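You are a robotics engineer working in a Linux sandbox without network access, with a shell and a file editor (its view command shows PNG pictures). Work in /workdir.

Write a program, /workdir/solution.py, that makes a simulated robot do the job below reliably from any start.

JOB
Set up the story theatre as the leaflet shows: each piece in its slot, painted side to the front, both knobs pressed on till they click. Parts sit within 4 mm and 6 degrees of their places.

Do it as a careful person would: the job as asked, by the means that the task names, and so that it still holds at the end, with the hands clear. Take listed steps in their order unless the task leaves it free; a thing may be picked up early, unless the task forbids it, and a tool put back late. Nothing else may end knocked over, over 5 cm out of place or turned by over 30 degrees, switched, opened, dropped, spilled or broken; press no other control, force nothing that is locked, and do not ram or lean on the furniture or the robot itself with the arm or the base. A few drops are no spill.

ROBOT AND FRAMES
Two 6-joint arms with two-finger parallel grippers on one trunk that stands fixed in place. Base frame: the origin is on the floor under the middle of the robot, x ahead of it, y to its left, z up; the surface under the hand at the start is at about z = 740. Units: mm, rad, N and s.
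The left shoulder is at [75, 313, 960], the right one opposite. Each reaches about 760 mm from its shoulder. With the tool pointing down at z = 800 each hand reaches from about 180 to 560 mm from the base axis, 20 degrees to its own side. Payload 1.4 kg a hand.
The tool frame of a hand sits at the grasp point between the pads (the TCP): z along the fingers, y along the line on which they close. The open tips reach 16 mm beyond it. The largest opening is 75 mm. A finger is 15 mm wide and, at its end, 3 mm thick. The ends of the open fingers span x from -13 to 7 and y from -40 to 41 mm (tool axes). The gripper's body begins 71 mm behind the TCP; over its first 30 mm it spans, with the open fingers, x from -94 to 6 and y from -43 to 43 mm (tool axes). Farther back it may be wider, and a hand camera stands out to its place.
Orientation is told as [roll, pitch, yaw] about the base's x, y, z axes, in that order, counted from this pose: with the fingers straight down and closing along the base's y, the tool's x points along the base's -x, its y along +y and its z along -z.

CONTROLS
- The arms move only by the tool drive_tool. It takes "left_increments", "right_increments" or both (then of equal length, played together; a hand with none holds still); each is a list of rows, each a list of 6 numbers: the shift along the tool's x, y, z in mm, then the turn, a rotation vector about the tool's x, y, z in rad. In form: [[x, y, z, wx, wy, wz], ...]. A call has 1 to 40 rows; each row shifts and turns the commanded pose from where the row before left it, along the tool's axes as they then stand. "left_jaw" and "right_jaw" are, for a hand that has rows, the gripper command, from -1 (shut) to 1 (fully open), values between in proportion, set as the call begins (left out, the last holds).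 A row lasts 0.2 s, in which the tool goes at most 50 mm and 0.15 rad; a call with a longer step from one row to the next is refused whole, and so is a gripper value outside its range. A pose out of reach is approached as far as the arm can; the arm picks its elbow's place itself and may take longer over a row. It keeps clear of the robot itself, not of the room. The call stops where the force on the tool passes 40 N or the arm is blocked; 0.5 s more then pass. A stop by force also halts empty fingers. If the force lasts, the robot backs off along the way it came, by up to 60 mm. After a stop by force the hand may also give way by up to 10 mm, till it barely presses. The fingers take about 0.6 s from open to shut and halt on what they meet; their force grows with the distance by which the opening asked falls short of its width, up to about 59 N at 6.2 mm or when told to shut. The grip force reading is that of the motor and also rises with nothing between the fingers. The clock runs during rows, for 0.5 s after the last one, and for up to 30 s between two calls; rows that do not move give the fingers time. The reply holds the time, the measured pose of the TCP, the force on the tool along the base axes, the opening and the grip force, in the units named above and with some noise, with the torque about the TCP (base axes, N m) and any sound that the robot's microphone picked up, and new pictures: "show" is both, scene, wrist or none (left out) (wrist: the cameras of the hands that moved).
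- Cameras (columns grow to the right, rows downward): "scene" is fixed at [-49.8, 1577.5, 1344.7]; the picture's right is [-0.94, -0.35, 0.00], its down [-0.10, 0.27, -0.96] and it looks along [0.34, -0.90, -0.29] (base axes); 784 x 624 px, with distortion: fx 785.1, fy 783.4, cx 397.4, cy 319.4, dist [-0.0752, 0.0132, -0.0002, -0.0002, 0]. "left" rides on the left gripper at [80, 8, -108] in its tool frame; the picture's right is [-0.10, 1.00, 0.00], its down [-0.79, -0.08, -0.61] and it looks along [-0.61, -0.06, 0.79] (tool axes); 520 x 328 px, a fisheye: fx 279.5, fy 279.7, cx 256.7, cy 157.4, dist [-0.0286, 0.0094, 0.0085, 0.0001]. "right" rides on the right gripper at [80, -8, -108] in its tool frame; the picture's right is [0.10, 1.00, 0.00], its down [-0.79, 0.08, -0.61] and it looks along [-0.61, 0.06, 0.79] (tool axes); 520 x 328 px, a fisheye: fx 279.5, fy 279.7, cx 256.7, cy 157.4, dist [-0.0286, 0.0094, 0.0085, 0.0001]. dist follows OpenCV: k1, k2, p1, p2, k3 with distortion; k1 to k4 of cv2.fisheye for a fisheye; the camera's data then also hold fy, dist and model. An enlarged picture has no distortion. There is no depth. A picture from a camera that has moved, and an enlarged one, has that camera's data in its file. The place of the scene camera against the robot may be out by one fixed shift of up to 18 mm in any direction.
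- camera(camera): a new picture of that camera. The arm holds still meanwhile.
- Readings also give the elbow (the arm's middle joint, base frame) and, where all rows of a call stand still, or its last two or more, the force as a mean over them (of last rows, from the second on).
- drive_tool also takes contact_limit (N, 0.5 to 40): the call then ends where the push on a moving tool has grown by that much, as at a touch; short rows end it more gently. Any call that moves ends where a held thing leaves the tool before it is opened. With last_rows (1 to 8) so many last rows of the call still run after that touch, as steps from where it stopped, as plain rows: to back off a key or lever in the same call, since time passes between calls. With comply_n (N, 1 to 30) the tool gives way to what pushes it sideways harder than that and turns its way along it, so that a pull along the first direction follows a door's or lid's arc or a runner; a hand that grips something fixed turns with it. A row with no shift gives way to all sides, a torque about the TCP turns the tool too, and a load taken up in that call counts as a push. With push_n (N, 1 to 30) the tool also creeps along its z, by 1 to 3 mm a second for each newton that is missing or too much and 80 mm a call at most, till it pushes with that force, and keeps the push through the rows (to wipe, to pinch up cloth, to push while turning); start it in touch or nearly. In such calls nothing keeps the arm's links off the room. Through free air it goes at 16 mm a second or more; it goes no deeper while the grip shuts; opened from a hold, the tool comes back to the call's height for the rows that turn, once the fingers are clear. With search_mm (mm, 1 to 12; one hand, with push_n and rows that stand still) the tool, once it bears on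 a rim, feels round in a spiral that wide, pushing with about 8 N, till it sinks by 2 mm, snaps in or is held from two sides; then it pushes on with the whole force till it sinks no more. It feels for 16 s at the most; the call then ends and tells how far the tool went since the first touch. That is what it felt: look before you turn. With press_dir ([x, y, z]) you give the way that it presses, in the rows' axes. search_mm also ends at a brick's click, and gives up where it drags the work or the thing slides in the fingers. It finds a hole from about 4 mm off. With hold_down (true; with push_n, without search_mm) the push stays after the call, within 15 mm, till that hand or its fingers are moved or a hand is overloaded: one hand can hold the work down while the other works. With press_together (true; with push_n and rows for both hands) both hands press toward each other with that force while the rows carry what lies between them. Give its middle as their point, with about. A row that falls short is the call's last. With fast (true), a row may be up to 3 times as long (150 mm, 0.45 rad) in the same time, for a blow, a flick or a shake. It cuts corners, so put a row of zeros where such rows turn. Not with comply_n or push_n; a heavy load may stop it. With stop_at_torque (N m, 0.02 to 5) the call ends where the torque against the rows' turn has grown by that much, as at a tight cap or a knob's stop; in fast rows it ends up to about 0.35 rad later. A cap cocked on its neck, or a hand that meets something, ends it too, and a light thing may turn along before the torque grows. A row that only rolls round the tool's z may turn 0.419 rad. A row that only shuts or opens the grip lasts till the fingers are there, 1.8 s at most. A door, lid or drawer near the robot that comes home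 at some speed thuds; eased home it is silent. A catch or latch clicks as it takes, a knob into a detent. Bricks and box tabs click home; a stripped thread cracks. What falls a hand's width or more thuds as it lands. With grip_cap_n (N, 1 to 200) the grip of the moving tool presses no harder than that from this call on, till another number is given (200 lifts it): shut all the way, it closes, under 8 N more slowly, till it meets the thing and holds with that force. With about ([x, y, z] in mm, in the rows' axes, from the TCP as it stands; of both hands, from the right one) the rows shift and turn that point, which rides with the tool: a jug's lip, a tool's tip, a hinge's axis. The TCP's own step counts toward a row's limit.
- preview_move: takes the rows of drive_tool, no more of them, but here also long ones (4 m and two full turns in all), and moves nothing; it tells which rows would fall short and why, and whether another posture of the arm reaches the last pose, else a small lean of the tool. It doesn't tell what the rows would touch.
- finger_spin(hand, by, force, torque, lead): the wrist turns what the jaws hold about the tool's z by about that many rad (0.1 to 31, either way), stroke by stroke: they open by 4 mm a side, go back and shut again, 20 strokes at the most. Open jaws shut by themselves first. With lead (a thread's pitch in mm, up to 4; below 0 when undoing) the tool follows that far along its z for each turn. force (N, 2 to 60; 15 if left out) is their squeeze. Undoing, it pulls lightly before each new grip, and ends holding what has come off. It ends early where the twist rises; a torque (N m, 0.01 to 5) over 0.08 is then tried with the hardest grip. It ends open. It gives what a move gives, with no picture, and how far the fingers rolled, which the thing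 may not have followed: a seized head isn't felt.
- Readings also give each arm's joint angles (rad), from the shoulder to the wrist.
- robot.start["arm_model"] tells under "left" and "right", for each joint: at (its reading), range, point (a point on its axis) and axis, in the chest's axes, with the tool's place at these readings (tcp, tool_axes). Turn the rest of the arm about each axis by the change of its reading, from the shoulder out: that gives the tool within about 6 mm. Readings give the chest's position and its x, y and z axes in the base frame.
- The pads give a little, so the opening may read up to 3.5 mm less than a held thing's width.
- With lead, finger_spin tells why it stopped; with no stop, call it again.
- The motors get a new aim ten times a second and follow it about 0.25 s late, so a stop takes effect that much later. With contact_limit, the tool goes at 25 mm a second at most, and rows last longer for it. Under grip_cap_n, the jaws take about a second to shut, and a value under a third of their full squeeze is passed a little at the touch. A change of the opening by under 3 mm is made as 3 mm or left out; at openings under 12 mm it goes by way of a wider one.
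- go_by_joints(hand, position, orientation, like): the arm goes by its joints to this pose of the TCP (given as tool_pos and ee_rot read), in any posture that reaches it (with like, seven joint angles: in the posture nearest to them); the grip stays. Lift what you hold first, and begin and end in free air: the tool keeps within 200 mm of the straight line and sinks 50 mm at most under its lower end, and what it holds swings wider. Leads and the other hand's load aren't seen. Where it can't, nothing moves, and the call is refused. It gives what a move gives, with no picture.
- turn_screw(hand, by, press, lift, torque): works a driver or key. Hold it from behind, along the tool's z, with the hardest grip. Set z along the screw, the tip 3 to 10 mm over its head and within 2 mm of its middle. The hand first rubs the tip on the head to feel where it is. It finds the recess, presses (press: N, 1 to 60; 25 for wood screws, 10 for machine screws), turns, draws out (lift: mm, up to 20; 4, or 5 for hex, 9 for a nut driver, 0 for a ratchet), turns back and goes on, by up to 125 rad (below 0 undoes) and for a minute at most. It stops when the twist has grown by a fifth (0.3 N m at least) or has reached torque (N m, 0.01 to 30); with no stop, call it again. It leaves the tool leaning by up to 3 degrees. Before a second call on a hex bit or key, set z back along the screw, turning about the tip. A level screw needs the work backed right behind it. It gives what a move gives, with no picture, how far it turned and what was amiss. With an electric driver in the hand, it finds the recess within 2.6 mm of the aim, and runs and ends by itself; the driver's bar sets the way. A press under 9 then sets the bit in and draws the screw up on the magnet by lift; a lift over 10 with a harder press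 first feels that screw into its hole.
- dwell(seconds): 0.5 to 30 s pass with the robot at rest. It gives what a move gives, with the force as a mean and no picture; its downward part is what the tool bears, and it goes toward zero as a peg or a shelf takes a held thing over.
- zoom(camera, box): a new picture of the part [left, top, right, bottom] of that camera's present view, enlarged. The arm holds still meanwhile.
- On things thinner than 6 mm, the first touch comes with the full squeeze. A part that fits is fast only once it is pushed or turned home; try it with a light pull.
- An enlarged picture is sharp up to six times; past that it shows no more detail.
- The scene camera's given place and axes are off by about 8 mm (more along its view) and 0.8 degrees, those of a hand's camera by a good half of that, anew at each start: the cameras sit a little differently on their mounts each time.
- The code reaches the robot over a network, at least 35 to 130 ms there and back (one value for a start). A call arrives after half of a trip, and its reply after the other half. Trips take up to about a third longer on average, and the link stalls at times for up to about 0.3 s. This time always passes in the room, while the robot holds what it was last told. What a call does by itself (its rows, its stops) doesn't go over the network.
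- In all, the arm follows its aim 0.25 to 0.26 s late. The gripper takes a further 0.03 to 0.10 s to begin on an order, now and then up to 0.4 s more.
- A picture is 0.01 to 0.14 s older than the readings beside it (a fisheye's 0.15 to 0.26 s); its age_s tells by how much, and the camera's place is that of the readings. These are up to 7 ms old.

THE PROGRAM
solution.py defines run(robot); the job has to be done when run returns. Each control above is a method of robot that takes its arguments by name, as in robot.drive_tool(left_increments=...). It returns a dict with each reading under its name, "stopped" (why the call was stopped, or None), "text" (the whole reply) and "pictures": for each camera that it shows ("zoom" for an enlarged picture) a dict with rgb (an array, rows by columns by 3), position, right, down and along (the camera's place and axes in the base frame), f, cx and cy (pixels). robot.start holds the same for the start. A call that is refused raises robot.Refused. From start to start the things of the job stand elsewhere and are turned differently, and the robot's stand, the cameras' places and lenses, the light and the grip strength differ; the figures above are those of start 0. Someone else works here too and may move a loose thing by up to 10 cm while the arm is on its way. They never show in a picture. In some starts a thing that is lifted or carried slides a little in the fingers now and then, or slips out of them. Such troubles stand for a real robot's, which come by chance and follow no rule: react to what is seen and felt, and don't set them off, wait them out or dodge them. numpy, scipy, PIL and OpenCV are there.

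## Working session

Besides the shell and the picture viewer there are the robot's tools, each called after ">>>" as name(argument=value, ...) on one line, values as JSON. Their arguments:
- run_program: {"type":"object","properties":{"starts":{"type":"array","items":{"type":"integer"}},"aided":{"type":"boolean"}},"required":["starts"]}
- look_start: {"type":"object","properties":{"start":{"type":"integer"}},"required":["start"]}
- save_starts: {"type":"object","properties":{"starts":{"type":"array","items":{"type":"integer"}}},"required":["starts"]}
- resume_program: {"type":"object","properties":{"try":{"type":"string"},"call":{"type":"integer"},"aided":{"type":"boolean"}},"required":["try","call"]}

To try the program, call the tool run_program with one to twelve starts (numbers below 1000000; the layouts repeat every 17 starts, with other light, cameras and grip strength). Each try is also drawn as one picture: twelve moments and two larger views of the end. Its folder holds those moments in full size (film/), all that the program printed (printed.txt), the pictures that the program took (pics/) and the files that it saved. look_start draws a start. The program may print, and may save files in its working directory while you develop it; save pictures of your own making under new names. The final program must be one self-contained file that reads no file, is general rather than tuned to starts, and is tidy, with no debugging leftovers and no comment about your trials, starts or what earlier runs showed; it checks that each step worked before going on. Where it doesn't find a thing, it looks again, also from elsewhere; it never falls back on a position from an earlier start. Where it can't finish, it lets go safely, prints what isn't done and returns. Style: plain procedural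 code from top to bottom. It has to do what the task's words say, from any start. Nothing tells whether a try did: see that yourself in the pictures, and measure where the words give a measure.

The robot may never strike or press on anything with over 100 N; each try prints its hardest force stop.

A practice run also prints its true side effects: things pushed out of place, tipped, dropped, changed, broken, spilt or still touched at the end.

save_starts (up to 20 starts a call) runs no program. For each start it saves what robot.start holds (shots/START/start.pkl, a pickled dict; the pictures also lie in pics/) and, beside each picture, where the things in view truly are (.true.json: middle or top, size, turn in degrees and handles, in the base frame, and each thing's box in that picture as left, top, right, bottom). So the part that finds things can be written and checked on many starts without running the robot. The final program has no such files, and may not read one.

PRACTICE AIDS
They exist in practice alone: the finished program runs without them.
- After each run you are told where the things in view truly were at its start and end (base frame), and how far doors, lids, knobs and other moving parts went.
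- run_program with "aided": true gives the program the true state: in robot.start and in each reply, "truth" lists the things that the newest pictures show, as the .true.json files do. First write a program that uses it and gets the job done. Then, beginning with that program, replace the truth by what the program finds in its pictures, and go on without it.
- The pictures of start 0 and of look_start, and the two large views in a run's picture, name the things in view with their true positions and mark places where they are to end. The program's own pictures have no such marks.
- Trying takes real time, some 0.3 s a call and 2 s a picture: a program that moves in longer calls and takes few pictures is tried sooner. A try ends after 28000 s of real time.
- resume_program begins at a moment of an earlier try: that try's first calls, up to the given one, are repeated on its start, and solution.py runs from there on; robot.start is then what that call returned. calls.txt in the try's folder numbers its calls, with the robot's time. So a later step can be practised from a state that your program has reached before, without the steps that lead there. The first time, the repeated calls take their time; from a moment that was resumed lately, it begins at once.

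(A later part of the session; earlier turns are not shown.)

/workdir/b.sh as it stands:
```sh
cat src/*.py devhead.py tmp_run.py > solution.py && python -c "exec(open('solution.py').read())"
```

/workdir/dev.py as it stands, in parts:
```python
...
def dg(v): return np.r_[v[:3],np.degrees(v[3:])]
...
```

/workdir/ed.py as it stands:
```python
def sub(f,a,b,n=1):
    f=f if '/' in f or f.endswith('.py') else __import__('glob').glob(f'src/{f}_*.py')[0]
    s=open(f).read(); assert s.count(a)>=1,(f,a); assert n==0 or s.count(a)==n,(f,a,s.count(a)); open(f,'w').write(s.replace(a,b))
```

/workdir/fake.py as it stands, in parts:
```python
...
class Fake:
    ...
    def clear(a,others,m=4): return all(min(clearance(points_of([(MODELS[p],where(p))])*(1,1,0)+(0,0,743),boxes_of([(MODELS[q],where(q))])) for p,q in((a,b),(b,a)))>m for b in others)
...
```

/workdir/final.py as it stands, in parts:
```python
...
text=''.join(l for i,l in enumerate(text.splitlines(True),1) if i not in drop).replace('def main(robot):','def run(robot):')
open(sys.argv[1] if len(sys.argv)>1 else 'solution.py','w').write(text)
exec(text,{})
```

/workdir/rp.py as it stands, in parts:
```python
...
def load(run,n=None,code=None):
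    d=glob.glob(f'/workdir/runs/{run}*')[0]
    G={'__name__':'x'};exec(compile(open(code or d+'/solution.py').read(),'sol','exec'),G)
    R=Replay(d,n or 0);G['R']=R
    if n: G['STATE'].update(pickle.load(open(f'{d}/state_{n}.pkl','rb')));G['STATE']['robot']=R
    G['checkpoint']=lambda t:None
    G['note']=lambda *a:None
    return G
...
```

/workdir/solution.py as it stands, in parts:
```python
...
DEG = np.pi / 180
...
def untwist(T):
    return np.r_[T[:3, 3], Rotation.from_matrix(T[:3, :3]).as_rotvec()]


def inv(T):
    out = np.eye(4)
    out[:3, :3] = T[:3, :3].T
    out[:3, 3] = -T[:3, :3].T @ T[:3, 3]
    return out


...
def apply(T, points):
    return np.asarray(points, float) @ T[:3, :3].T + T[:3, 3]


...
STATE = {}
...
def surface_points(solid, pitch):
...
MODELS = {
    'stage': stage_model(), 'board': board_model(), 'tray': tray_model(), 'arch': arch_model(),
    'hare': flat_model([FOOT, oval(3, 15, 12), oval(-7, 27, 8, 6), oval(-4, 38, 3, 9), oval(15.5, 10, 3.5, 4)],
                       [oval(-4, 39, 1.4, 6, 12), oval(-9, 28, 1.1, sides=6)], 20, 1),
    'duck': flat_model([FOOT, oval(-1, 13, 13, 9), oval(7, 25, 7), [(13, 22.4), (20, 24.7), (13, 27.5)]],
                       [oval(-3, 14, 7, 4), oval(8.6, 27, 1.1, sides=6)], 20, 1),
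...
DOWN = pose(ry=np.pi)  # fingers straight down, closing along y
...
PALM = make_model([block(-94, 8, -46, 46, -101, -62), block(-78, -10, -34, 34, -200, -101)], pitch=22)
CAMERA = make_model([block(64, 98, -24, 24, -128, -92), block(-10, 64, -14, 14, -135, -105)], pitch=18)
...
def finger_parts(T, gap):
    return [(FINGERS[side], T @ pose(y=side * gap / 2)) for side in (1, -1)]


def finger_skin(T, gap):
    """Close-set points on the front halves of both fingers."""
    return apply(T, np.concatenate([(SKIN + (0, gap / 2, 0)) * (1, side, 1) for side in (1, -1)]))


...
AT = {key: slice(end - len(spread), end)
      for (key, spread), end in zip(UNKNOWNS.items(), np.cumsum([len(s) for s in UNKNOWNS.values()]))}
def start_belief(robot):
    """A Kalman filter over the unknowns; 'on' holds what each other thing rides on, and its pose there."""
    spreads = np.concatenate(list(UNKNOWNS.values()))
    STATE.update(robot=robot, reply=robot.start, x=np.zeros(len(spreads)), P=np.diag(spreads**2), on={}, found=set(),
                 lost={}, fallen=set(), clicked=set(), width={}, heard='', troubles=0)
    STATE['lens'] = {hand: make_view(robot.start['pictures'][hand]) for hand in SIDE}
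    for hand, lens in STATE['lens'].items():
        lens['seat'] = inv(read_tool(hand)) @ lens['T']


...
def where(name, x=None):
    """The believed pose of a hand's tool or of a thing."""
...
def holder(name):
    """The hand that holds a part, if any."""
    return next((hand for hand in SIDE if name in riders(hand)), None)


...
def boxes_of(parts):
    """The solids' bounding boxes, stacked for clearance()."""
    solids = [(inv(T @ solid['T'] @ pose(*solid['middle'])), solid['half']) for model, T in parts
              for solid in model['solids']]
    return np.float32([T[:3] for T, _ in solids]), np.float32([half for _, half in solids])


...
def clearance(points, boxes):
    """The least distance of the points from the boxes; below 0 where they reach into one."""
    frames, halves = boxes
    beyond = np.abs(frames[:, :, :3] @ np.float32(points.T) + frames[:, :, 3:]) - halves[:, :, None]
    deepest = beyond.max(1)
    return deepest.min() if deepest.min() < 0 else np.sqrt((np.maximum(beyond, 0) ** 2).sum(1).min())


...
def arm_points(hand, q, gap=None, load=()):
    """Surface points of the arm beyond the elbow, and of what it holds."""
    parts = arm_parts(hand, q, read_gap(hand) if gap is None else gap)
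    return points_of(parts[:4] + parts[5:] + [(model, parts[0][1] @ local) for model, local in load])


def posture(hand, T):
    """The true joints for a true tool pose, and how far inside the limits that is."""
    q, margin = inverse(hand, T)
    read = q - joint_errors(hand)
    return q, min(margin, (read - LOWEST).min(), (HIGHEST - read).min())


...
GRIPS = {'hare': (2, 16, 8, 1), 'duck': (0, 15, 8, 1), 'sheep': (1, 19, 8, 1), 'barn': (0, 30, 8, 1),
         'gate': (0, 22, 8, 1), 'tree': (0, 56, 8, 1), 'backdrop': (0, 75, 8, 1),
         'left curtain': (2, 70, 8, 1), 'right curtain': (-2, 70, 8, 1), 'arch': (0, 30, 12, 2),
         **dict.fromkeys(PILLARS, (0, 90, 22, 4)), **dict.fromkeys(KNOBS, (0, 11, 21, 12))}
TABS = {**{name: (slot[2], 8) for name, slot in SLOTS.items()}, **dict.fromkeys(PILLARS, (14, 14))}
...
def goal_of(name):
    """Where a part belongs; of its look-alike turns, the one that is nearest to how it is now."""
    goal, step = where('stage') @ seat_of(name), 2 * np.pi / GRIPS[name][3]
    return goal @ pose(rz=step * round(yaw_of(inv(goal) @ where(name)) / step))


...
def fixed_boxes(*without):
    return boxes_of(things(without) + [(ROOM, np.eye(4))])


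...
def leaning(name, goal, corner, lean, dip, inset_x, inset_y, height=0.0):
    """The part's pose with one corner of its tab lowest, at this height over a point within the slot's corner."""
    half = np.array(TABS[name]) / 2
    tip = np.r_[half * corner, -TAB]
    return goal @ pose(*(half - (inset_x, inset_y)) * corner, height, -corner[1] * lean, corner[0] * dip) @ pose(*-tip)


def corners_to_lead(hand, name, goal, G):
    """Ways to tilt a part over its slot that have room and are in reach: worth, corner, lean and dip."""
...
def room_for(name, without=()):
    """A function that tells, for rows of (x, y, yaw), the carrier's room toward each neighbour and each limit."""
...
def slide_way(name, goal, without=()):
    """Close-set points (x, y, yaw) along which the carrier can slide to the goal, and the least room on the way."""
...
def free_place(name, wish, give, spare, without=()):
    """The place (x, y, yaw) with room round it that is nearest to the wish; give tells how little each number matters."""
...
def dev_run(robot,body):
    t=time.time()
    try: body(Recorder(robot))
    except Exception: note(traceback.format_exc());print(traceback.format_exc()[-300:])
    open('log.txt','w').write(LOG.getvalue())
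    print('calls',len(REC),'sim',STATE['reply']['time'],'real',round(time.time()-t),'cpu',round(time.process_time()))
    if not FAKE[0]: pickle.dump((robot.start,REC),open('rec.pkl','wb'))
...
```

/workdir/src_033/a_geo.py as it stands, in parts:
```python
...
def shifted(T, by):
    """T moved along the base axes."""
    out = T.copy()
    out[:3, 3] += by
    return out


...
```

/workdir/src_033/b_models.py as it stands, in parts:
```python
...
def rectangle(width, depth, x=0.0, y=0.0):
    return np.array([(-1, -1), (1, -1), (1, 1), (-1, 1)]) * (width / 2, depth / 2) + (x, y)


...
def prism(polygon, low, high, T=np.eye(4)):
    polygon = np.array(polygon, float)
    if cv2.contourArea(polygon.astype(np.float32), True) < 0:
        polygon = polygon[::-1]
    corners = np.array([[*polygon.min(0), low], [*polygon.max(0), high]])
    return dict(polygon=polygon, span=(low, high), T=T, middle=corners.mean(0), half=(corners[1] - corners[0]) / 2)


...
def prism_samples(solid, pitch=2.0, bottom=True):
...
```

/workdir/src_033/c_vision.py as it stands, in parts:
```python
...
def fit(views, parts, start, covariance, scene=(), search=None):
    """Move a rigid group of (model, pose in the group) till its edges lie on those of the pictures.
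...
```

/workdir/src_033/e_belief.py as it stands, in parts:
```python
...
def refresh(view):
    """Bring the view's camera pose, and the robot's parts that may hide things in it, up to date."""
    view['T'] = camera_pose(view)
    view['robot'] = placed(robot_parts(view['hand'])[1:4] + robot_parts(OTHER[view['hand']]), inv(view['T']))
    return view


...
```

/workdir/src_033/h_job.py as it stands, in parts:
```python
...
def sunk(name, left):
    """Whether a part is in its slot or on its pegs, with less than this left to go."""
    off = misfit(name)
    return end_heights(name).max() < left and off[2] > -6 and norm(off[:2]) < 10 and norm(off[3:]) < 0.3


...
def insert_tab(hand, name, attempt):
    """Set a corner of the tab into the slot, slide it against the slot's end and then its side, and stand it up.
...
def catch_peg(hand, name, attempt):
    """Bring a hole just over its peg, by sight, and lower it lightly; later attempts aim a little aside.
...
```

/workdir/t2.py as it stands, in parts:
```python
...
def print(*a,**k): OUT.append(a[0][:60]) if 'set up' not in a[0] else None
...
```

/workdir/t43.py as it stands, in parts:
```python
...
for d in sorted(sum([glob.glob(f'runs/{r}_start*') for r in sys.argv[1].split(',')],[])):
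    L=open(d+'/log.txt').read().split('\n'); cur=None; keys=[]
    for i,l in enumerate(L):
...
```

>>> resume_program(try="033_start88", call=542)

```text
start 88: the program ran to its end; ended at 1152 s after 30 calls; force stops 0; side effects: theatre pillar2 is still touched; theatre curtain b is still touched; picture: runs/034_start88/film.png
truly, at the start (base frame, mm): theatre stage middle [318.0, 9.0, 751.0], turned -173.0 degrees; toy sheep middle [262.0, 484.0, 767.0], turned -100.0 degrees; toy duck middle [248.0, 407.0, 766.0], turned -100.0 degrees; toy hare middle [234.0, 333.0, 773.0], turned -100.0 degrees; apple tree middle [332.0, 479.0, 797.0], turned -100.0 degrees; meadow gate middle [317.0, 395.0, 774.0], turned -100.0 degrees; toy barn middle [302.0, 312.0, 788.0], turned -100.0 degrees; meadow backdrop middle [474.0, 366.0, 812.0], turned -100.0 degrees; left stage curtain middle [405.0, 430.0, 810.0], turned -100.0 degrees; right stage curtain middle [387.0, 332.0, 810.0], turned -100.0 degrees; stage arch middle [347.0, -188.0, 766.0], turned 0.0 degrees; stage pillar middle [417.0, -264.0, 829.0], turned -90.0 degrees; stage pillar middle [416.0, -344.0, 829.0], turned -90.0 degrees; round knob middle [277.0, -262.0, 757.0], turned -90.0 degrees; round knob middle [276.0, -342.0, 757.0], turned -90.0 degrees; theatre tray middle [347.0, -268.0, 750.0], turned -90.0 degrees
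truly, at the end (base frame, mm): theatre stage middle [350.0, 63.0, 755.0], turned -90.0 degrees; toy sheep middle [335.0, 111.0, 778.0], turned -90.0 degrees; toy duck middle [335.0, 61.0, 777.0], turned -89.0 degrees; toy hare middle [335.0, 15.0, 785.0], turned -90.0 degrees; apple tree middle [375.0, 131.0, 806.0], turned -90.0 degrees; meadow gate middle [373.0, 65.0, 783.0], turned -89.0 degrees; toy barn middle [374.0, -3.0, 797.0], turned -90.0 degrees; meadow backdrop middle [417.0, 63.0, 819.0], turned -90.0 degrees; left stage curtain middle [300.0, 151.0, 823.0], turned -90.0 degrees; right stage curtain middle [302.0, -24.0, 823.0], turned -89.0 degrees; stage arch middle [347.0, -188.0, 766.0], turned 0.0 degrees; stage pillar middle [298.0, 185.0, 838.0], turned 1.0 degrees; stage pillar middle [290.0, -60.0, 846.0], turned -90.0 degrees; round knob middle [277.0, -262.0, 757.0], turned -90.0 degrees; round knob middle [276.0, -342.0, 757.0], turned -90.0 degrees; theatre tray middle [347.0, -268.0, 750.0], turned -90.0 degrees
inserted True [ 0.73  4.3  19.39  0.56  0.84  1.1 ]
5 0 [ 0.22  4.26 19.47  0.72 -0.21  0.83] [-3.43  1.66  7.43] 
10 0 [-1.4   4.89 17.53  0.94 -0.17  0.27] [-6.69  0.12 11.45] 
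15 0 [-1.9   4.95 15.46  1.05  0.23  0.34] [-7.73 -0.34 16.89] 
20 0 [-2.39  3.85 13.07  1.08  0.23  0.12] [-9.3  -0.96 21.43] 
calls 30 sim 1151.6 real 163 cpu 9
```

```bash
cd /workdir && grep -h "grasp.*pillar" runs/033_start*/log.txt | cut -c1-150; cat > t44.py <<'EOF'
import sys,glob,pickle,re
exec(open('solution.py').read())
for d in sorted(glob.glob('runs/033_start*')):
  for m in re.finditer(r'\[(\d+)\] checkpoint above (\w+ pillar)',open(d+'/log.txt').read()):
    STATE.clear();STATE.update(pickle.load(open(f'{d}/state_{m[1]}.pkl','rb')))
    name=m[2];hand=holder(name);G=inv(STATE['on'][name][1]);goal=goal_of(name)
    cur=name.replace('pillar','curtain')
    tree=KDTree(apply(where(cur),np.concatenate([surface_points(s,1.5) for s in MODELS[cur]['solids']])))
    boxes=fixed_boxes(name,'stage')
    o=corners_to_lead(hand,name,goal,G)
    _,corner,lean,dip=o[STATE['troubles']%len(o)]
    out=[]
    for l,dd in((1,1),(1,.3),(1.4,.3),(1,0),(.5,0),(0,0)):
        T=leaning(name,goal,corner,lean*l,dip*dd,0,0,-3 if l else -12)@G
        out.append((clearance(arm_points(hand,posture(hand,T)[0],22),boxes),clearance(tree.data,boxes_of(finger_parts(T,22)+[(PALM,T),(CAMERA,T)])),tree.query(finger_skin(T,22))[0].min()))
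    print(d[9:],name[:5],hand[0],corner,dg(untwist(G@DOWN)).round(),*np.array(out).T.round())
EOF
python t44.py; python -c "
from dev import *
import glob
print(sorted(glob.glob('runs/034_start88/pics/*'))[-6:], sorted(glob.glob('runs/034_start88/film/*')))"
```

```text
[385] grasp right left pillar [ -0.    -7.5   96.91  28.19 -28.19  86.76] [0.29, 0.45, 0.38]
[425] grasp right right pillar [-0.   -4.04 99.37  9.42 -9.42 89.64] [0.4, 0.45, 0.4]
[566] grasp right left pillar [ -0.    -6.73  97.66  23.51 -23.51  87.75] [0.3, 0.45, 0.37]
[603] grasp right right pillar [ -0.    -5.89  98.32  18.82 -18.82  88.56] [0.36, 0.45, 0.41]
[451] grasp right left pillar [ -0.    -7.5   96.91  28.19 -28.19  86.76] [0.29, 0.45, 0.39]
[517] grasp right right pillar [ -0.    -4.99  98.89  14.13 -14.13  89.19] [0.37, 0.45, 0.39]
[492] grasp right left pillar [ -0.    -8.18  96.09  32.85 -32.85  85.58] [0.27, 0.45, 0.39]
[546] grasp right right pillar [-0.   -4.04 99.37  9.42 -9.42 89.64] [0.39, 0.45, 0.39]
[513] grasp right left pillar [ -0.    -6.93  44.    46.72 -46.72  80.93] [0.51, 0, 0]
[525] grasp left left pillar [  0.     2.24 123.95 -18.82  18.82  88.56] [0.13, 0, 0.38]
[565] grasp right right pillar [ -0.    -6.73  97.66  23.51 -23.51  87.75] [0.33, 0.45, 0.4]
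[437] grasp right left pillar [ -0.    -7.5   96.91  28.19 -28.19  86.76] [0.3, 0.45, 0.39]
[478] grasp right right pillar [ -0.    -8.18  96.09  32.85 -32.85  85.58] [0.28, 0.45, 0.4]
[497] grasp right left pillar [-0.   -4.04 99.37  9.42 -9.42 89.64] [0.39, 0.45, 0.39]
[537] grasp right right pillar [-0.   -4.04 99.37  9.42 -9.42 89.64] [0.39, 0.44, 0.39]
[441] grasp right left pillar [ -0.    -5.89  98.32  18.82 -18.82  88.56] [0.34, 0.45, 0.39]
[486] grasp right right pillar [ -0.    -4.99  98.89  14.13 -14.13  89.19] [0.37, 0.45, 0.39]
[487] grasp right left pillar [ -0.    -5.89  98.32  18.82 -18.82  88.56] [0.34, 0.45, 0.39]
[524] grasp right right pillar [ -0.    -5.89  98.32  18.82 -18.82  88.56] [0.34, 0.45, 0.39]
[421] grasp right left pillar [ -0.    -8.18  96.09  32.85 -32.85  85.58] [0.26, 0.45, 0.38]
[465] grasp right right pillar [ -0.    -5.89  98.32  18.82 -18.82  88.56] [0.35, 0.45, 0.4]
[462] grasp right left pillar [ -0.    -6.73  97.66  23.51 -23.51  87.75] [0.31, 0.45, 0.38]
[504] grasp right right pillar [ -0.    -4.99  98.89  14.13 -14.13  89.19] [0.37, 0.45, 0.4]
[484] grasp right left pillar [ -0.    -7.5   96.91  28.19 -28.19  86.76] [0.29, 0.45, 0.39]
[526] grasp right right pillar [  4.04  -0.    99.37  18.82  -0.   179.01] [0.42, 0.43, 0.42]
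start75 left  r (-1, 1) [ -0.  -7.  97.  30. -29.  86.] [10. 10. 18. 12.  8.  7.] [10.  9. 17. 12.  8.  7.] [10. 10. 17. 12.  8.  7.]
start75 right r (-1, -1) [ -0.  -4. 100.  10.  -9.  90.] [15. 15. 23. 16.  8.  7.] [ 7.  7. 11. 10.  6.  6.] [15. 14. 22. 16.  8.  7.]
start76 left  r (-1, 1) [ -0.  -7.  98.  23. -23.  87.] [13. 13. 20. 14.  9.  7.] [13. 13. 20. 14.  8.  7.] [13. 13. 20. 14.  8.  7.]
start76 right r (1, -1) [ -0.  -5.  96.  19. -19.  89.] [18. 18. 26. 19. 10.  7.] [ 7.  7. 14.  9.  7.  7.] [18. 18. 26. 19. 10.  7.]
start77 left  r (-1, 1) [  0.  -5.  97.  29. -30.  87.] [12. 11. 19. 13.  8.  7.] [12. 11. 18. 13.  8.  7.] [12. 11. 19. 13.  8.  7.]
start77 right r (1, -1) [  0.  -4.  99.  14. -13.  90.] [17. 16. 24. 17.  9.  7.] [ 7.  7. 14.  9.  7.  7.] [17. 16. 24. 17.  9.  7.]
start78 left  r (-1, 1) [ -0.  -3.  97.  34. -35.  84.] [11.  9. 16. 11.  8.  7.] [10.  9. 16. 11.  8.  7.] [10.  9. 16. 11.  8.  7.]
start78 right r (1, -1) [ -1.  -1. 101.   8.  -8.  90.] [12. 11. 19. 13.  6.  6.] [ 4.  5. 10.  8.  6.  6.] [12. 11. 19. 13.  6.  6.]
start79 left  l (-1, 1) [ -0.   3. 124. -18.  19.  89.] [20. 25. 33. 26. 16.  8.] [25. 25. 33. 26. 16.  8.] [25. 25. 33. 26. 16.  8.]
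start79 right r (1, -1) [ -0.  -6.  99.  23. -24.  87.] [21. 21. 29. 23. 14.  7.] [ 8.  8. 16. 11.  7.  7.] [21. 21. 29. 22. 13.  7.]
start80 left  r (1, 1) [  0.  -8.  96.  28. -28.  86.] [10.  9. 17. 11.  8.  7.] [10.  9. 16. 11.  8.  7.] [10.  9. 16. 11.  8.  7.]
start80 right r (1, -1) [ -0.  -8.  95.  33. -32.  85.] [23. 23. 29.  7.  7.  6.] [11. 12. 19. 13.  7.  7.] [23. 23. 29. 24. 16.  9.]
start81 left  r (-1, 1) [-0. -4. 98.  9. -9. 90.] [20. 20. 27. 21. 13.  7.] [20. 20. 27. 21. 12.  7.] [20. 20. 27. 21. 12.  7.]
start81 right r (1, -1) [-0. -4. 99. 10. -9. 90.] [14. 14. 19. 15.  8.  7.] [ 7.  6. 10.  9.  7.  7.] [14. 13. 21. 15.  8.  7.]
start82 left  r (-1, 1) [ -0.  -5.  99.  20. -20.  87.] [17. 16. 24. 18. 10.  7.] [16. 16. 24. 17.  9.  7.] [16. 16. 24. 17. 10.  7.]
start82 right r (1, -1) [ -0.  -5.  99.  14. -14.  90.] [17. 17. 17. 18.  9.  7.] [ 7.  8. 15. 10.  6.  6.] [17. 17. 25. 18.  9.  7.]
start83 left  r (-1, 1) [  0.  -3.  98.  19. -18.  88.] [19. 18. 26. 19. 11.  7.] [18. 18. 26. 19. 11.  7.] [18. 18. 26. 19. 11.  7.]
start83 right r (1, -1) [  0.  -4.  99.  19. -18.  89.] [18. 18. 26. 19. 10.  7.] [ 6.  6. 13.  9.  7.  7.] [18. 18. 26. 19. 10.  7.]
start84 left  r (-1, 1) [  0.  -8.  93.  33. -34.  85.] [ 6.  6. 11.  9.  8.  7.] [ 5.  4. 11.  9.  8.  7.] [ 5.  4. 11.  9.  8.  7.]
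start84 right r (1, -1) [  0.  -5.  99.  20. -19.  89.] [20. 19. 27. 20. 11.  7.] [ 7.  7. 14.  9.  7.  7.] [19. 19. 27. 20. 11.  7.]
start87 left  r (-1, 1) [  0. -10.  95.  25. -25.  88.] [ 9.  8. 16. 10.  8.  7.] [ 8.  8. 16. 10.  7.  7.] [ 8.  8. 16. 10.  8.  7.]
start87 right r (1, -1) [ -0.  -4.  99.  14. -13.  90.] [16. 16. 24. 17.  8.  7.] [ 6.  7. 13.  9.  7.  7.] [16. 16. 24. 17.  8.  7.]
start88 left  r (-1, 1) [ -0.  -8.  97.  30. -29.  86.] [ 9.  9. 16. 11.  8.  7.] [ 9.  8. 16. 11.  8.  7.] [ 9.  9. 16. 11.  8.  7.]
start88 right r (1, -1) [  4.  -0.  98.  19.  -0. 179.] [15.  1.  3. -1. -2.  7.] [ 8. -3.  2. -3. -3.  7.] [17.  1.  2.  0.  1.  7.]
start88 right r (1, 1) [  5.  -0.  99.  20.   1. 179.] [18.  2.  4. -1. -2.  7.] [ 9. -3.  2. -3. -3.  7.] [18.  2.  3.  1.  1.  7.]
start88 right r (1, 1) [  3.  -0.  98.  18.  -1. 178.] [ 9. -1. -1. -2.  0.  7.] [ 3. -3. -3. -4.  0.  7.] [8. 0. 1. 0. 1. 7.]
['runs/034_start88/pics/626_zoom.json', 'runs/034_start88/pics/626_zoom.png', 'runs/034_start88/pics/628_right.json', 'runs/034_start88/pics/628_right.png', 'runs/034_start88/pics/629_zoom.json', 'runs/034_start88/pics/629_zoom.png'] ['runs/034_start88/film/00_0s.png', 'runs/034_start88/film/01_39s.png', 'runs/034_start88/film/02_87s.png', 'runs/034_start88/film/03_127s.png', 'runs/034_start88/film/04_189s.png', 'runs/034_start88/film/05_269s.png', 'runs/034_start88/film/06_379s.png', 'runs/034_start88/film/07_523s.png', 'runs/034_start88/film/08_718s.png', 'runs/034_start88/film/09_844s.png', 'runs/034_start88/film/10_992s.png', 'runs/034_start88/film/11_1152s.png']
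```

```bash
cd /workdir && cat > t45.py <<'EOF'
import sys,glob,pickle,re,collections
exec(open('solution.py').read())
R=collections.defaultdict(list)
for d in sorted(glob.glob('runs/033_start*')):
  for m in re.finditer(r'\[(\d+)\] checkpoint above ([\w ]+)',open(d+'/log.txt').read()):
    name=m[2]
    if name not in TABS: continue
    STATE.clear();STATE.update(pickle.load(open(f'{d}/state_{m[1]}.pkl','rb')))
    hand=holder(name);G=inv(STATE['on'][name][1]);goal=goal_of(name)
    boxes=fixed_boxes(name,'stage')
    o=corners_to_lead(hand,name,goal,G)
    if not o: R[name].append('none');continue
    s=[]
    for _,corner,lean,dip in o:
        s.append([clearance(arm_points(hand,posture(hand,leaning(name,goal,corner,*k)@G)[0],GRIPS[name][2],[(MODELS[name],inv(G))]),boxes) for k in ((lean,dip,-8,-8),(lean,0,0,0,-3),(lean/2,0,0,0,-3))])
    s=np.array(s)
    R[name].append('%d:%d,%d,%d(%d)'%(len(o),*s[0],(s[:,1:].min(1)>2).sum()))
for k,v in R.items(): print(k,*v)
EOF
python t45.py
```

```text
hare 8:22,19,19(8) 6:22,19,19(6) 8:22,19,19(8) 7:22,19,19(7) 8:22,19,19(8) 6:22,19,19(6) 6:22,19,19(6) 8:22,19,19(8) 6:22,19,19(6) 8:22,19,19(8) 8:22,19,19(8) 4:22,6,8(4)
duck 8:22,12,12(8) 7:22,12,12(7) 8:22,12,12(8) 8:22,12,12(8) 6:22,12,12(6) 7:22,12,12(7) 8:22,12,12(8) 8:22,12,12(8) 7:22,12,12(7) 8:22,12,12(8) 8:22,12,12(8) 8:22,12,12(8)
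sheep 8:22,13,13(8) 6:22,13,13(6) 8:22,13,13(8) 8:22,13,13(8) 8:22,13,13(8) 8:22,13,13(8) 8:22,13,13(8) 8:22,13,13(8) 7:22,13,13(7) 8:22,13,13(8) 8:22,13,13(8) 8:22,13,13(8)
barn 5:22,19,19(5) 3:9,7,10(3) 6:22,19,19(6) 6:22,19,19(6) 6:9,9,12(6) 2:9,6,10(2) 7:22,19,19(7) 5:22,19,19(5) 3:9,7,10(3) 6:22,19,19(6) 6:22,19,19(6) 6:22,19,19(6)
gate 6:22,12,12(6) 8:22,14,14(8) 6:22,13,12(6) 6:22,13,12(6) 8:22,15,14(8) 6:6,6,12(6) 8:22,13,12(8) 6:22,13,12(6) 8:22,13,13(8) 6:22,12,12(6) 6:22,13,12(6) 8:22,14,13(8)
tree 8:22,19,19(8) 7:11,17,19(7) 8:22,19,19(8) 4:22,19,19(4) 8:12,17,19(8) 7:11,17,19(7) 7:11,17,19(7) 8:22,19,19(8) 7:11,17,19(7) 5:22,19,19(5) 8:11,17,19(8) 7:11,17,19(7)
backdrop 6:22,19,19(6) 3:3,7,19(3) 5:22,19,19(5) 6:22,19,19(6) 4:3,7,10(4) 2:3,-1,3(1) 5:22,19,19(5) 6:22,19,19(6) 3:3,7,19(3) 5:3,7,19(5) 5:3,7,19(5) 5:22,19,19(5)
left curtain 6:17,4,19(6) 8:22,19,19(8) 6:16,4,19(6) 4:21,11,19(4) 5:16,10,19(4) 8:22,19,19(8) 8:22,19,19(8) 7:22,5,19(7) 8:22,19,19(8) 7:22,3,19(7) 7:22,7,19(7) 7:21,4,19(7)
right curtain 7:22,19,19(7) 6:22,19,19(6) 7:22,19,19(7) 8:22,19,19(8) 7:22,19,19(7) 6:22,19,19(6) 6:22,19,19(6) 7:22,19,19(7) 6:22,19,19(6) 8:22,19,19(8) 7:22,19,19(7) 7:22,19,19(7)
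left pillar 4:13,5,4(4) 3:13,5,4(3) 4:13,5,4(4) 4:13,5,4(4) 4:13,5,4(4) 4:13,5,4(4) 3:13,5,4(3) 3:13,5,4(3) 2:13,5,4(2) 4:13,5,4(4) 4:13,5,4(4) 4:13,5,4(4)
right pillar 4:12,5,4(4) 3:13,5,4(3) 4:13,5,4(4) 4:13,5,4(4) 4:13,5,4(4) 2:13,5,4(2) 2:13,5,4(2) 3:13,5,4(3) 4:13,5,4(4) 4:13,5,4(4) 3:13,5,4(3) 4:11,-1,-2(0) 4:13,0,-2(0) 4:11,-1,-2(0)
```

```bash
cd /workdir && python - <<'EOF'
from ed import sub
sub('h','''        q, margin = posture(hand, leaning(name, goal, corner, lean, dip, -8, -8) @ G)
        if margin > 0.05 * spare:
            room = clearance(arm_points(hand, q, GRIPS[name][2], [(MODELS[name], inv(G))]), boxes)
            worth = size * (min(margin, 0.35) + min(room, 25) / 250 + homeward @ corner / 1000)
            options += [(worth, corner, lean, dip)] * int(room > 6 * spare)
''','''        way = [posture(hand, leaning(name, goal, corner, *key) @ G)
               for key in ((lean, dip, -8, -8), (lean, 0, 0, 0, -3), (lean / 2, 0, 0, 0, -3))]
        margin = way[0][1]
        if margin > 0.05 * spare:
            room, *later = [clearance(arm_points(hand, q, GRIPS[name][2], [(MODELS[name], inv(G))]), boxes) for q, _ in way]
            if room > 6 * spare and min(later) > 5 * spare - 2.5:
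                worth = size * (min(margin, 0.35) + min(room, 25) / 250 + homeward @ corner / 1000)
                options.append((worth, corner, lean, dip))
''')
EOF
cat > tmp_run.py <<'EOF'


def run(robot):
    dev_run(robot, main)
EOF
sh b.sh; awk '/checkpoint done right curtain/,/grasp/' runs/033_start79/log.txt | cut -c1-150 | head -20
cat > t46.py <<'EOF'
import sys,glob,pickle,re
exec(open('solution.py').read())
for d in sorted(glob.glob('runs/033_start*')+glob.glob('runs/027_start*')):
    m=list(re.finditer(r'\[(\d+)\] checkpoint done right curtain',open(d+'/log.txt').read()))[-1]
    STATE.clear();STATE.update(pickle.load(open(f'{d}/state_{m[1]}.pkl','rb')))
    was=STATE['board was'];now=STATE['x'][AT['board']]
    g=free_place('board', was, (10, 10, 8 * DEG), 12)
    k=(1,1,57.3)
    print(d[5:],'was',(was*k).round(),'now-was',((now-was)*k).round(),'goal-was',((g-was)*k).round(),'room',room_for('board')(g[None]).min().round(),'way',round(slide_way('board',g)[1]),'stage',(STATE['x'][AT['stage']]*k).round())
EOF
python t46.py
```

```text
[513] checkpoint done right curtain
[513] way board 36 -21.55
[513] TROUBLE the board has no room to slide
[513] way board 36 -21.55
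[513] TROUBLE the board has no room to slide
[513] way board 36 -21.55
[513] TROUBLE the board has no room to slide
[513] way board 36 -21.55
[513] TROUBLE the board has no room to slide
[513] way board 36 -21.55
[513] TROUBLE the board has no room to slide
[513] way board 36 -21.55
[513] TROUBLE the board has no room to slide
[513] way board 36 -21.55
[513] TROUBLE the board has no room to slide
[513] way board 36 -21.55
[513] TROUBLE the board has no room to slide
[513] grasp right left pillar [ -0.    -6.93  44.    46.72 -46.72  80.93] [0.51, 0, 0]Traceback (most recent call last):
  File "/workdir/t46.py", line 7, in <module>
    g=free_place('board', was, (10, 10, 8 * DEG), 12)
  File "<string>", line 2054, in free_place
  File "<string>", line 1939, in room_for
KeyError: 'farthest'
```

```bash
cd /workdir && sed -i "s/    was=STATE/    STATE.setdefault('farthest',635);was=STATE/" t46.py && python t46.py
```

```text
027_start63 was [514. 273. 278.] now-was [-136.   33. -362.] goal-was [-8.  0. -8.] room 5.0 way 5 stage [378. -39. -92.]
027_start64 was [392. 244. 266.] now-was [3. 5. 0.] goal-was [0. 4. 1.] room 9.0 way 9 stage [335. -35. -88.]
027_start65 was [446. 308. 262.] now-was [ -70.   27. -349.] goal-was [ 1.  8. -2.] room 7.0 way 7 stage [334.  40. -87.]
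027_start66 was [480. 401. 267.] now-was [-104.  -90. -351.] goal-was [0. 0. 0.] room 24.0 way 24 stage [382.  10. -86.]
027_start67 was [431. 455. 280.] now-was [ -57.  -42. -362.] goal-was [0. 0. 0.] room 59.0 way 25 stage [332.  99. -91.]
027_start68 was [469. 354. 264.] now-was [ -96.  -45. -348.] goal-was [0. 0. 0.] room 28.0 way 22 stage [377.  11. -88.]
027_start69 was [363. 209. 274.] now-was [-1.  0.  0.] goal-was [0. 0. 0.] room 13.0 way 13 stage [328. -78. -86.]
027_start70 was [484. 390. 285.] now-was [-109.  -47. -369.] goal-was [-4.  0. -5.] room 9.0 way 9 stage [335.  38. -88.]
027_start71 was [366. 388. 259.] now-was [   7.  -48. -346.] goal-was [0. 0. 0.] room 49.0 way 11 stage [331.  56. -88.]
027_start72 was [528. 268. 286.] now-was [-153.   40. -370.] goal-was [-19.   0. -16.] room 0.0 way 0 stage [382. -58. -92.]
027_start73 was [433. 329. 272.] now-was [ -55.  -11. -357.] goal-was [0. 0. 0.] room 45.0 way 27 stage [328.   7. -91.]
027_start74 was [454. 265. 267.] now-was [ -78.   38. -355.] goal-was [0. 0. 0.] room 16.0 way 16 stage [332. -21. -89.]
033_start75 was [413. 369. 283.] now-was [-4.  1. -0.] goal-was [0. 0. 0.] room 15.0 way 15 stage [332.  53. -91.]
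033_start76 was [486. 263. 264.] now-was [-110.   42. -351.] goal-was [ 2. 12. -2.] room 4.0 way 4 stage [371.   8. -92.]
033_start77 was [428. 448. 273.] now-was [ -25.  -98. -357.] goal-was [0. 0. 0.] room 105.0 way 6 stage [335.  54. -92.]
033_start78 was [383. 460. 257.] now-was [  -6.  -34. -343.] goal-was [0. 0. 0.] room 68.0 way 56 stage [328.  88. -91.]
033_start79 was [536. 349. 276.] now-was [-161.   73. -362.] goal-was [31. 17. 13.] room -22.0 way -22 stage [387. 137. -89.]
033_start80 was [514. 274. 278.] now-was [-139.   32. -364.] goal-was [0. 0. 0.] room 15.0 way 15 stage [378. -30. -94.]
033_start81 was [397. 245. 265.] now-was [-2.  3.  1.] goal-was [0. 0. 0.] room 17.0 way 17 stage [335. -46. -87.]
033_start82 was [445. 309. 262.] now-was [ -72.   24. -348.] goal-was [0. 0. 0.] room 31.0 way 31 stage [327.  12. -89.]
033_start83 was [482. 399. 267.] now-was [-104.  -91. -352.] goal-was [0. 0. 0.] room 53.0 way 23 stage [384.  13. -86.]
033_start84 was [431. 455. 280.] now-was [ -61.  -47. -363.] goal-was [0. 0. 0.] room 67.0 way 26 stage [330.  94. -91.]
033_start87 was [488. 388. 285.] now-was [-118.  -51. -369.] goal-was [0. 0. 0.] room 25.0 way 25 stage [331.  29. -89.]
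033_start88 was [367. 382. 258.] now-was [  31.  -44. -345.] goal-was [0. 0. 0.] room 46.0 way 9 stage [338.  52. -90.]
```

```bash
cd /workdir && python - <<'EOF'
from ed import sub
sub('i','''        return np.r_[(point - wish) / give, np.maximum(spare - room(point[None])[:, 0], 0) / 8]
''','''        gaps = room(point[None])[:, 0]
        return np.r_[(point - wish) / give, np.maximum(spare - gaps, 0) / 8, np.maximum(3 - gaps, 0)]
''')
sub('e','T, share, after = fit([refresh(view) for view in views]','T, share, _ = fit([refresh(view) for view in views]')
sub('b','''    walls = [prism(rectangle(*size), 0, 6) for size in ((5, 310, -132.5), (5, 310, 132.5), (270, 5, 0, -152.5), (270, 5, 0, 152.5))]
    holder = prism(rectangle(120, 40, 35, 70), 0, 14)
    rows = prism_samples(holder, 2)
''','''    walls = [prism(rectangle(*size), 0, 6) for side in (-1, 1) for size in ((5, 310, 132.5 * side), (270, 5, 0, 152.5 * side))]
    rack = prism(rectangle(120, 40, 35, 70), 0, 14)
    rows = prism_samples(rack, 2)
''')
sub('b','walls + pegs + [holder,','walls + pegs + [rack,')
sub('i','''                sunk = along[height < height.min() + depths[-1]]
                G = shifted(R, (x - (sunk.min() + sunk.max()) / 2,''','''                tips = along[height < height.min() + depths[-1]]
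                G = shifted(R, (x - (tips.min() + tips.max()) / 2,''')
sub('h','def insert_tab(hand, name, attempt)','def insert_tab(hand, name, tries)')
sub('h','options[(attempt // 2','options[(tries // 2')
sub('h','def catch_peg(hand, name, attempt)','def catch_peg(hand, name, tries)')
sub('h','(-1, 1)[attempt // 2 % 2]','(-1, 1)[tries // 2 % 2]')
sub('h',"2.4 * attempt + STATE['troubles']), (0.9 * math.sqrt(max(attempt - 2, 0))","2.4 * tries + STATE['troubles']), (0.9 * math.sqrt(max(tries - 2, 0))")
sub('h','for attempt in range(10)','for tries in range(10)')
sub('h','insert_tab(hand, name, attempt) and','insert_tab(hand, name, tries) and')
sub('h','catch_peg(hand, name, attempt)\n','catch_peg(hand, name, tries)\n')
EOF
sh b.sh; python t46.py | grep "start79\|start72"; awk 'length>125{print FILENAME": "FNR": "length}' src/*.py; cat src/c_vision.py
```

```text
027_start72 was [528. 268. 286.] now-was [-153.   40. -370.] goal-was [-20.   0. -16.] room 1.0 way 1 stage [382. -58. -92.]
033_start79 was [536. 349. 276.] now-was [-161.   73. -362.] goal-was [ 13.  41. -24.] room 3.0 way 3 stage [387. 137. -89.]
src/b_models.py: 144: 127
src/g_find.py: 225: 126
src/g_find.py: 232: 131
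src/g_find.py: 256: 127
src/h_job.py: 378: 128


# ---------------------------------------------------------------- pictures and edge fitting

def make_view(picture):
    """A picture with its camera's pose and the colour image that edges are sought in."""
    view = dict(picture, robot=[])
    view['T'] = np.eye(4)
    view['T'][:3] = np.c_[picture['right'], picture['down'], picture['along'], picture['position']]
    view['T'] = twist(untwist(view['T']))
    view['tone'] = cv2.GaussianBlur((picture['rgb'].astype(np.float32) / 160) ** 1.6, (0, 0), 0.6)
    return view


def project(view, X):
    """Pixels of points that are given in the camera's frame."""
    k = view.get('dist')
    if view.get('model') == 'fisheye':
        r = np.hypot(X[..., 0], X[..., 1]) + 1e-9
        t = np.minimum(np.arctan2(r, X[..., 2]), 1.5)
        xy = X[..., :2] * (t * (1 + k[0] * t**2 + k[1] * t**4 + k[2] * t**6 + k[3] * t**8) / r)[..., None]
    else:
        xy = X[..., :2] / np.maximum(X[..., 2:], 1.0)
        if k is not None:
            x, y = xy[..., 0], xy[..., 1]
            r2 = np.minimum(x * x + y * y, 1.5)
            s = 1 + k[0] * r2 + k[1] * r2**2 + k[4] * r2**3
            xy = np.stack([x * s + 2 * k[2] * x * y + k[3] * (r2 + 2 * x * x),
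                           y * s + 2 * k[3] * x * y + k[2] * (r2 + 2 * y * y)], -1)
    return xy * (view['f'], view.get('fy', view['f'])) + (view['cx'], view['cy'])


def pixels(view, points):
    return project(view, apply(inv(view['T']), points))


def in_picture(view, uv, border=3):
    rows, columns = view['rgb'].shape[:2]
    return (uv[..., 0] > border) & (uv[..., 0] < columns - 1 - border) & \
        (uv[..., 1] > border) & (uv[..., 1] < rows - 1 - border)


def sample(image, uv):
    """The image's values at pixels of any shape."""
    flat = uv.reshape(-1, 2).astype(np.float32)
    count = len(flat)
    flat = np.concatenate([flat, np.zeros((256 - count % 256, 2), np.float32)]).reshape(-1, 256, 2)
    values = cv2.remap(image, flat, None, cv2.INTER_LINEAR, borderMode=cv2.BORDER_REPLICATE)
    return values.reshape(-1, *image.shape[2:])[:count].reshape(uv.shape[:-1] + image.shape[2:])


def blocked(solid, eye, points):
    """Which lines from the eye to the points pass through a prism (all in the prism's frame)."""
    polygon = solid['polygon']
    low, high = solid['middle'] - solid['half'], solid['middle'] + solid['half']
    way = points - eye + 1e-9
    t0, t1 = (low - eye) / way, (high - eye) / way
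    enter, leave = np.maximum(np.minimum(t0, t1).max(1), 0), np.minimum(np.maximum(t0, t1).min(1), 1)
    hit = enter < leave
    if hit.any():
        way = way[hit, :2]
        p, d = eye[:2] + way * (enter[hit, None] + 1e-7), way * (leave - enter)[hit, None]
        e = np.roll(polygon, -1, 0) - polygon
        w = polygon[None] - p[:, None]
        det = d[:, :1] * e[:, 1] - d[:, 1:] * e[:, 0] + 1e-12
        s = (w[..., 0] * e[:, 1] - w[..., 1] * e[:, 0]) / det
        u = (w[..., 0] * d[:, 1:] - w[..., 1] * d[:, :1]) / det
        hit[hit] = ((s > 0) & (s < 1) & (u >= 0) & (u <= 1)).any(1) | inside(polygon, p)
    return hit


def hidden(eye, points, scene):
    """Which points are covered by the scene's (model, pose) pairs."""
    out = np.zeros(len(points), bool)
    for model, T in scene:
        for solid in model['solids']:
            back = inv(T @ solid['T'])
            out |= blocked(solid, apply(back, eye), apply(back, points))
    return out


def placed(parts, T):
    return [(model, T @ local) for model, local in parts]


def seen_edges(view, parts, T, scene, most=700):
    """Samples of a rigid group's edges that the camera sees, in the group's frame."""
    rows = np.concatenate([moved_samples(model['edges'], local) for model, local in parts])
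    at, along, n1, n2, _ = rows[:, :15].reshape(-1, 5, 3).transpose(1, 0, 2)
    to_eye = apply(inv(T), view['T'][:3, 3]) - at
    to_eye /= norm(to_eye)[:, None]
    a, b = (to_eye * n1).sum(1), (to_eye * n2).sum(1)
    uv = pixels(view, apply(T, at))
    keep = np.where(rows[:, 15] > 0, np.maximum(a, b) > 0.06, (a > 0) != (b > 0))
    index = np.flatnonzero(keep & (np.abs((to_eye * along).sum(1)) < 0.97) & in_picture(view, uv))
    index = index[np.sort(np.unique(uv[index] // 2 @ (1, 1000), return_index=True)[1])]
    lifted = apply(T, (at + 0.3 * (n1 + n2) + 0.5 * to_eye)[index])
    covers = placed(parts, T) + list(scene) + placed(view['robot'], view['T'])
    index = index[~hidden(view['T'][:3, 3], lifted, covers)]
    return rows[index[np.linspace(0, len(index) - 1, min(most, len(index))).astype(int)]]


def edge_motion(view, T, rows):
    """The samples' pixels, their normals in the picture, and how the pixels move with a twist of T."""
    at = rows[:, :3]
    uv = pixels(view, apply(T, at))
    pull = np.stack([(pixels(view, apply(T, at + 0.05 * axis)) - uv) / 0.05 for axis in np.eye(3)], 2)
    tangent = (pull * rows[:, None, 3:6]).sum(2)
    normal = tangent[:, ::-1] * (1, -1) / (norm(tangent)[:, None] + 1e-9)
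    return uv, normal, np.concatenate([pull, np.cross(at[:, None], pull)], 2)


def distances_from_edges(rgb, within=True):
    """For each of eight directions, every pixel's distance from an edge of about that direction."""
    smooth = cv2.GaussianBlur(rgb, (0, 0), 1.1)
    gx, gy = cv2.Sobel(smooth, cv2.CV_32F, 1, 0), cv2.Sobel(smooth, cv2.CV_32F, 0, 1)
    angle = np.arctan2(2 * (gx * gy).sum(2), (gx * gx - gy * gy).sum(2)) / 2
    edge = (cv2.Canny(smooth, 20, 36, L2gradient=True) > 0) & within
    near = [edge & (np.abs(wrap(2 * (angle - k * np.pi / 8))) < 0.75) for k in range(8)]
    return np.array([cv2.distanceTransform(np.uint8(~m), cv2.DIST_L2, 3) for m in near]).clip(0, 1000)


def direction_of(normal):
    return np.round(np.arctan2(normal[:, 1], normal[:, 0]) * 8 / np.pi).astype(int) % 8


def rough_fit(views, parts, T, covariance, scene):
    """Try many poses within the covariance, and close in on those whose edges lie nearest to the pictures'."""
    random = np.random.default_rng(0)
    sets = [(view, seen_edges(view, parts, T, scene, 200)) for view in views]
    sets = [(view, rows) for view, rows in sets if len(rows)]
    start, hold = T, np.linalg.inv(covariance)
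    for _ in range(7 if sets else 0):
        steps = random.standard_normal((1500, 6)) @ np.linalg.cholesky(covariance).T * 1.2
        motions = [edge_motion(view, T, rows) for view, rows in sets]
        moves = [np.float32(J) @ np.float32(steps.T) for _, _, J in motions]
        size = max(move.std() for move in moves)
        if size < 0.8:
            break
        scores = []
        for (view, _), (uv, normal, _), move in zip(sets, motions, moves):
            if 'distances' not in view:
                view['distances'] = distances_from_edges(view['rgb'])
            distances, k = view['distances'], direction_of(normal)
            u = np.clip(uv[:, :1] + move[:, 0] + 0.5, 0, distances.shape[2] - 1).astype(int)
            v = np.clip(uv[:, 1:] + move[:, 1] + 0.5, 0, distances.shape[1] - 1).astype(int)
            scores.append(1 / (1 + (distances[k[:, None], v, u] / max(1.5, 0.3 * size)) ** 2))
        away = steps + untwist(inv(start) @ T)
        score = np.concatenate(scores).mean(0) - 0.002 * ((away @ hold) * away).sum(1)
        best = steps[np.argsort(-score)[:30]]
        T, covariance = T @ twist(best[:10].mean(0)), np.cov(best.T) + 0.03 * covariance
    return T


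def match_edges(view, uv, normal, side, reach):
    """For each sample the offset (pixels) of the picture's likeliest edge along the normal, and a weight."""
    offsets = np.arange(-2 * math.ceil(reach) - 4, 2 * math.ceil(reach) + 5) / 2
    line = uv[:, None] + offsets[:, None] * normal[:, None]
    tone = sum(sample(view['tone'], line + s * normal[:, None, ::-1] * (1, -1)) for s in (-1.2, 0, 1.2)) / 3
    step = tone[:, 4:] - tone[:, :-4]
    strength = 100 * norm(step) / np.sqrt(tone.mean((1, 2))[:, None] + 0.05)
    strength[(step[..., 2] * side[:, None] < -1e-6) | ~in_picture(view, line[:, 2:-2], 1)] = 0
    offsets, before, here, after = offsets[3:-3], strength[:, :-2], strength[:, 1:-1], strength[:, 2:]
    peak = (here >= before) & (here > after) & (here > 5)
    rows, best = np.arange(len(uv)), (peak * here / (here + 25) * np.exp(-(offsets / reach) ** 2)).argmax(1)
    before, here, after = before[rows, best], here[rows, best], after[rows, best]
    fine = 0.25 * (after - before) / np.maximum(2 * here - before - after, 1e-3)
    return offsets[best] + np.clip(fine, -0.3, 0.3), peak[rows, best] * here / (here + 15)


def fit(views, parts, start, covariance, scene=(), search=None):
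    """Move a rigid group of (model, pose in the group) till its edges lie on those of the pictures.

    The covariance tells how far it may be from the start, along and about its own axes.
    Gives the pose, the share of the edges that were met, and the new covariance."""
    hold, sets = np.linalg.inv(covariance), []
    T = rough_fit(views, parts, start, covariance if search is None else np.linalg.inv(hold + np.linalg.inv(search)), scene)
    for round_, reach in enumerate((4, 3, 2, 1.5, 1.5)):
        if round_ in (0, 3):
            sets = [(view, seen_edges(view, parts, T, scene)) for view in views]
            sets = [(view, rows) for view, rows in sets if len(rows)]
        if sum(len(rows) for _, rows in sets) < 15:
            return start, 0.0, covariance
        matches = []
        for view, rows in sets:
            uv, normal, J = edge_motion(view, T, rows)
            J = (J * normal[:, :, None]).sum(1)
            offset, weight = match_edges(view, uv, normal, (J[:, :3] * rows[:, 12:15]).sum(1), reach)
            matches.append((J, offset, weight, np.full(len(J), min(1, 100 / len(J)))))
        J, offset, weight, worth = map(np.concatenate, zip(*matches))
        away, step = untwist(inv(start) @ T), np.zeros(6)
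        for scale in (0.7 * reach, 0.45 * reach, 0.35 * reach, 0.35 * reach):
            w = worth * weight / (1 + ((offset - J @ step) / scale) ** 2) ** 2 / (0.5 * reach) ** 2
            H = J.T @ (J * w[:, None]) + hold
            step = np.linalg.solve(H, J.T @ (w * offset) - hold @ away)
        T = T @ twist(step)
    return T, float(np.mean((np.abs(offset - J @ step) < 1) & (weight > 0.3))), np.linalg.inv(H)


def slack(*spreads):
    """A covariance from three spreads in mm and three in degrees."""
    return np.diag((np.array(spreads) * (1, 1, 1, DEG, DEG, DEG)) ** 2)
```

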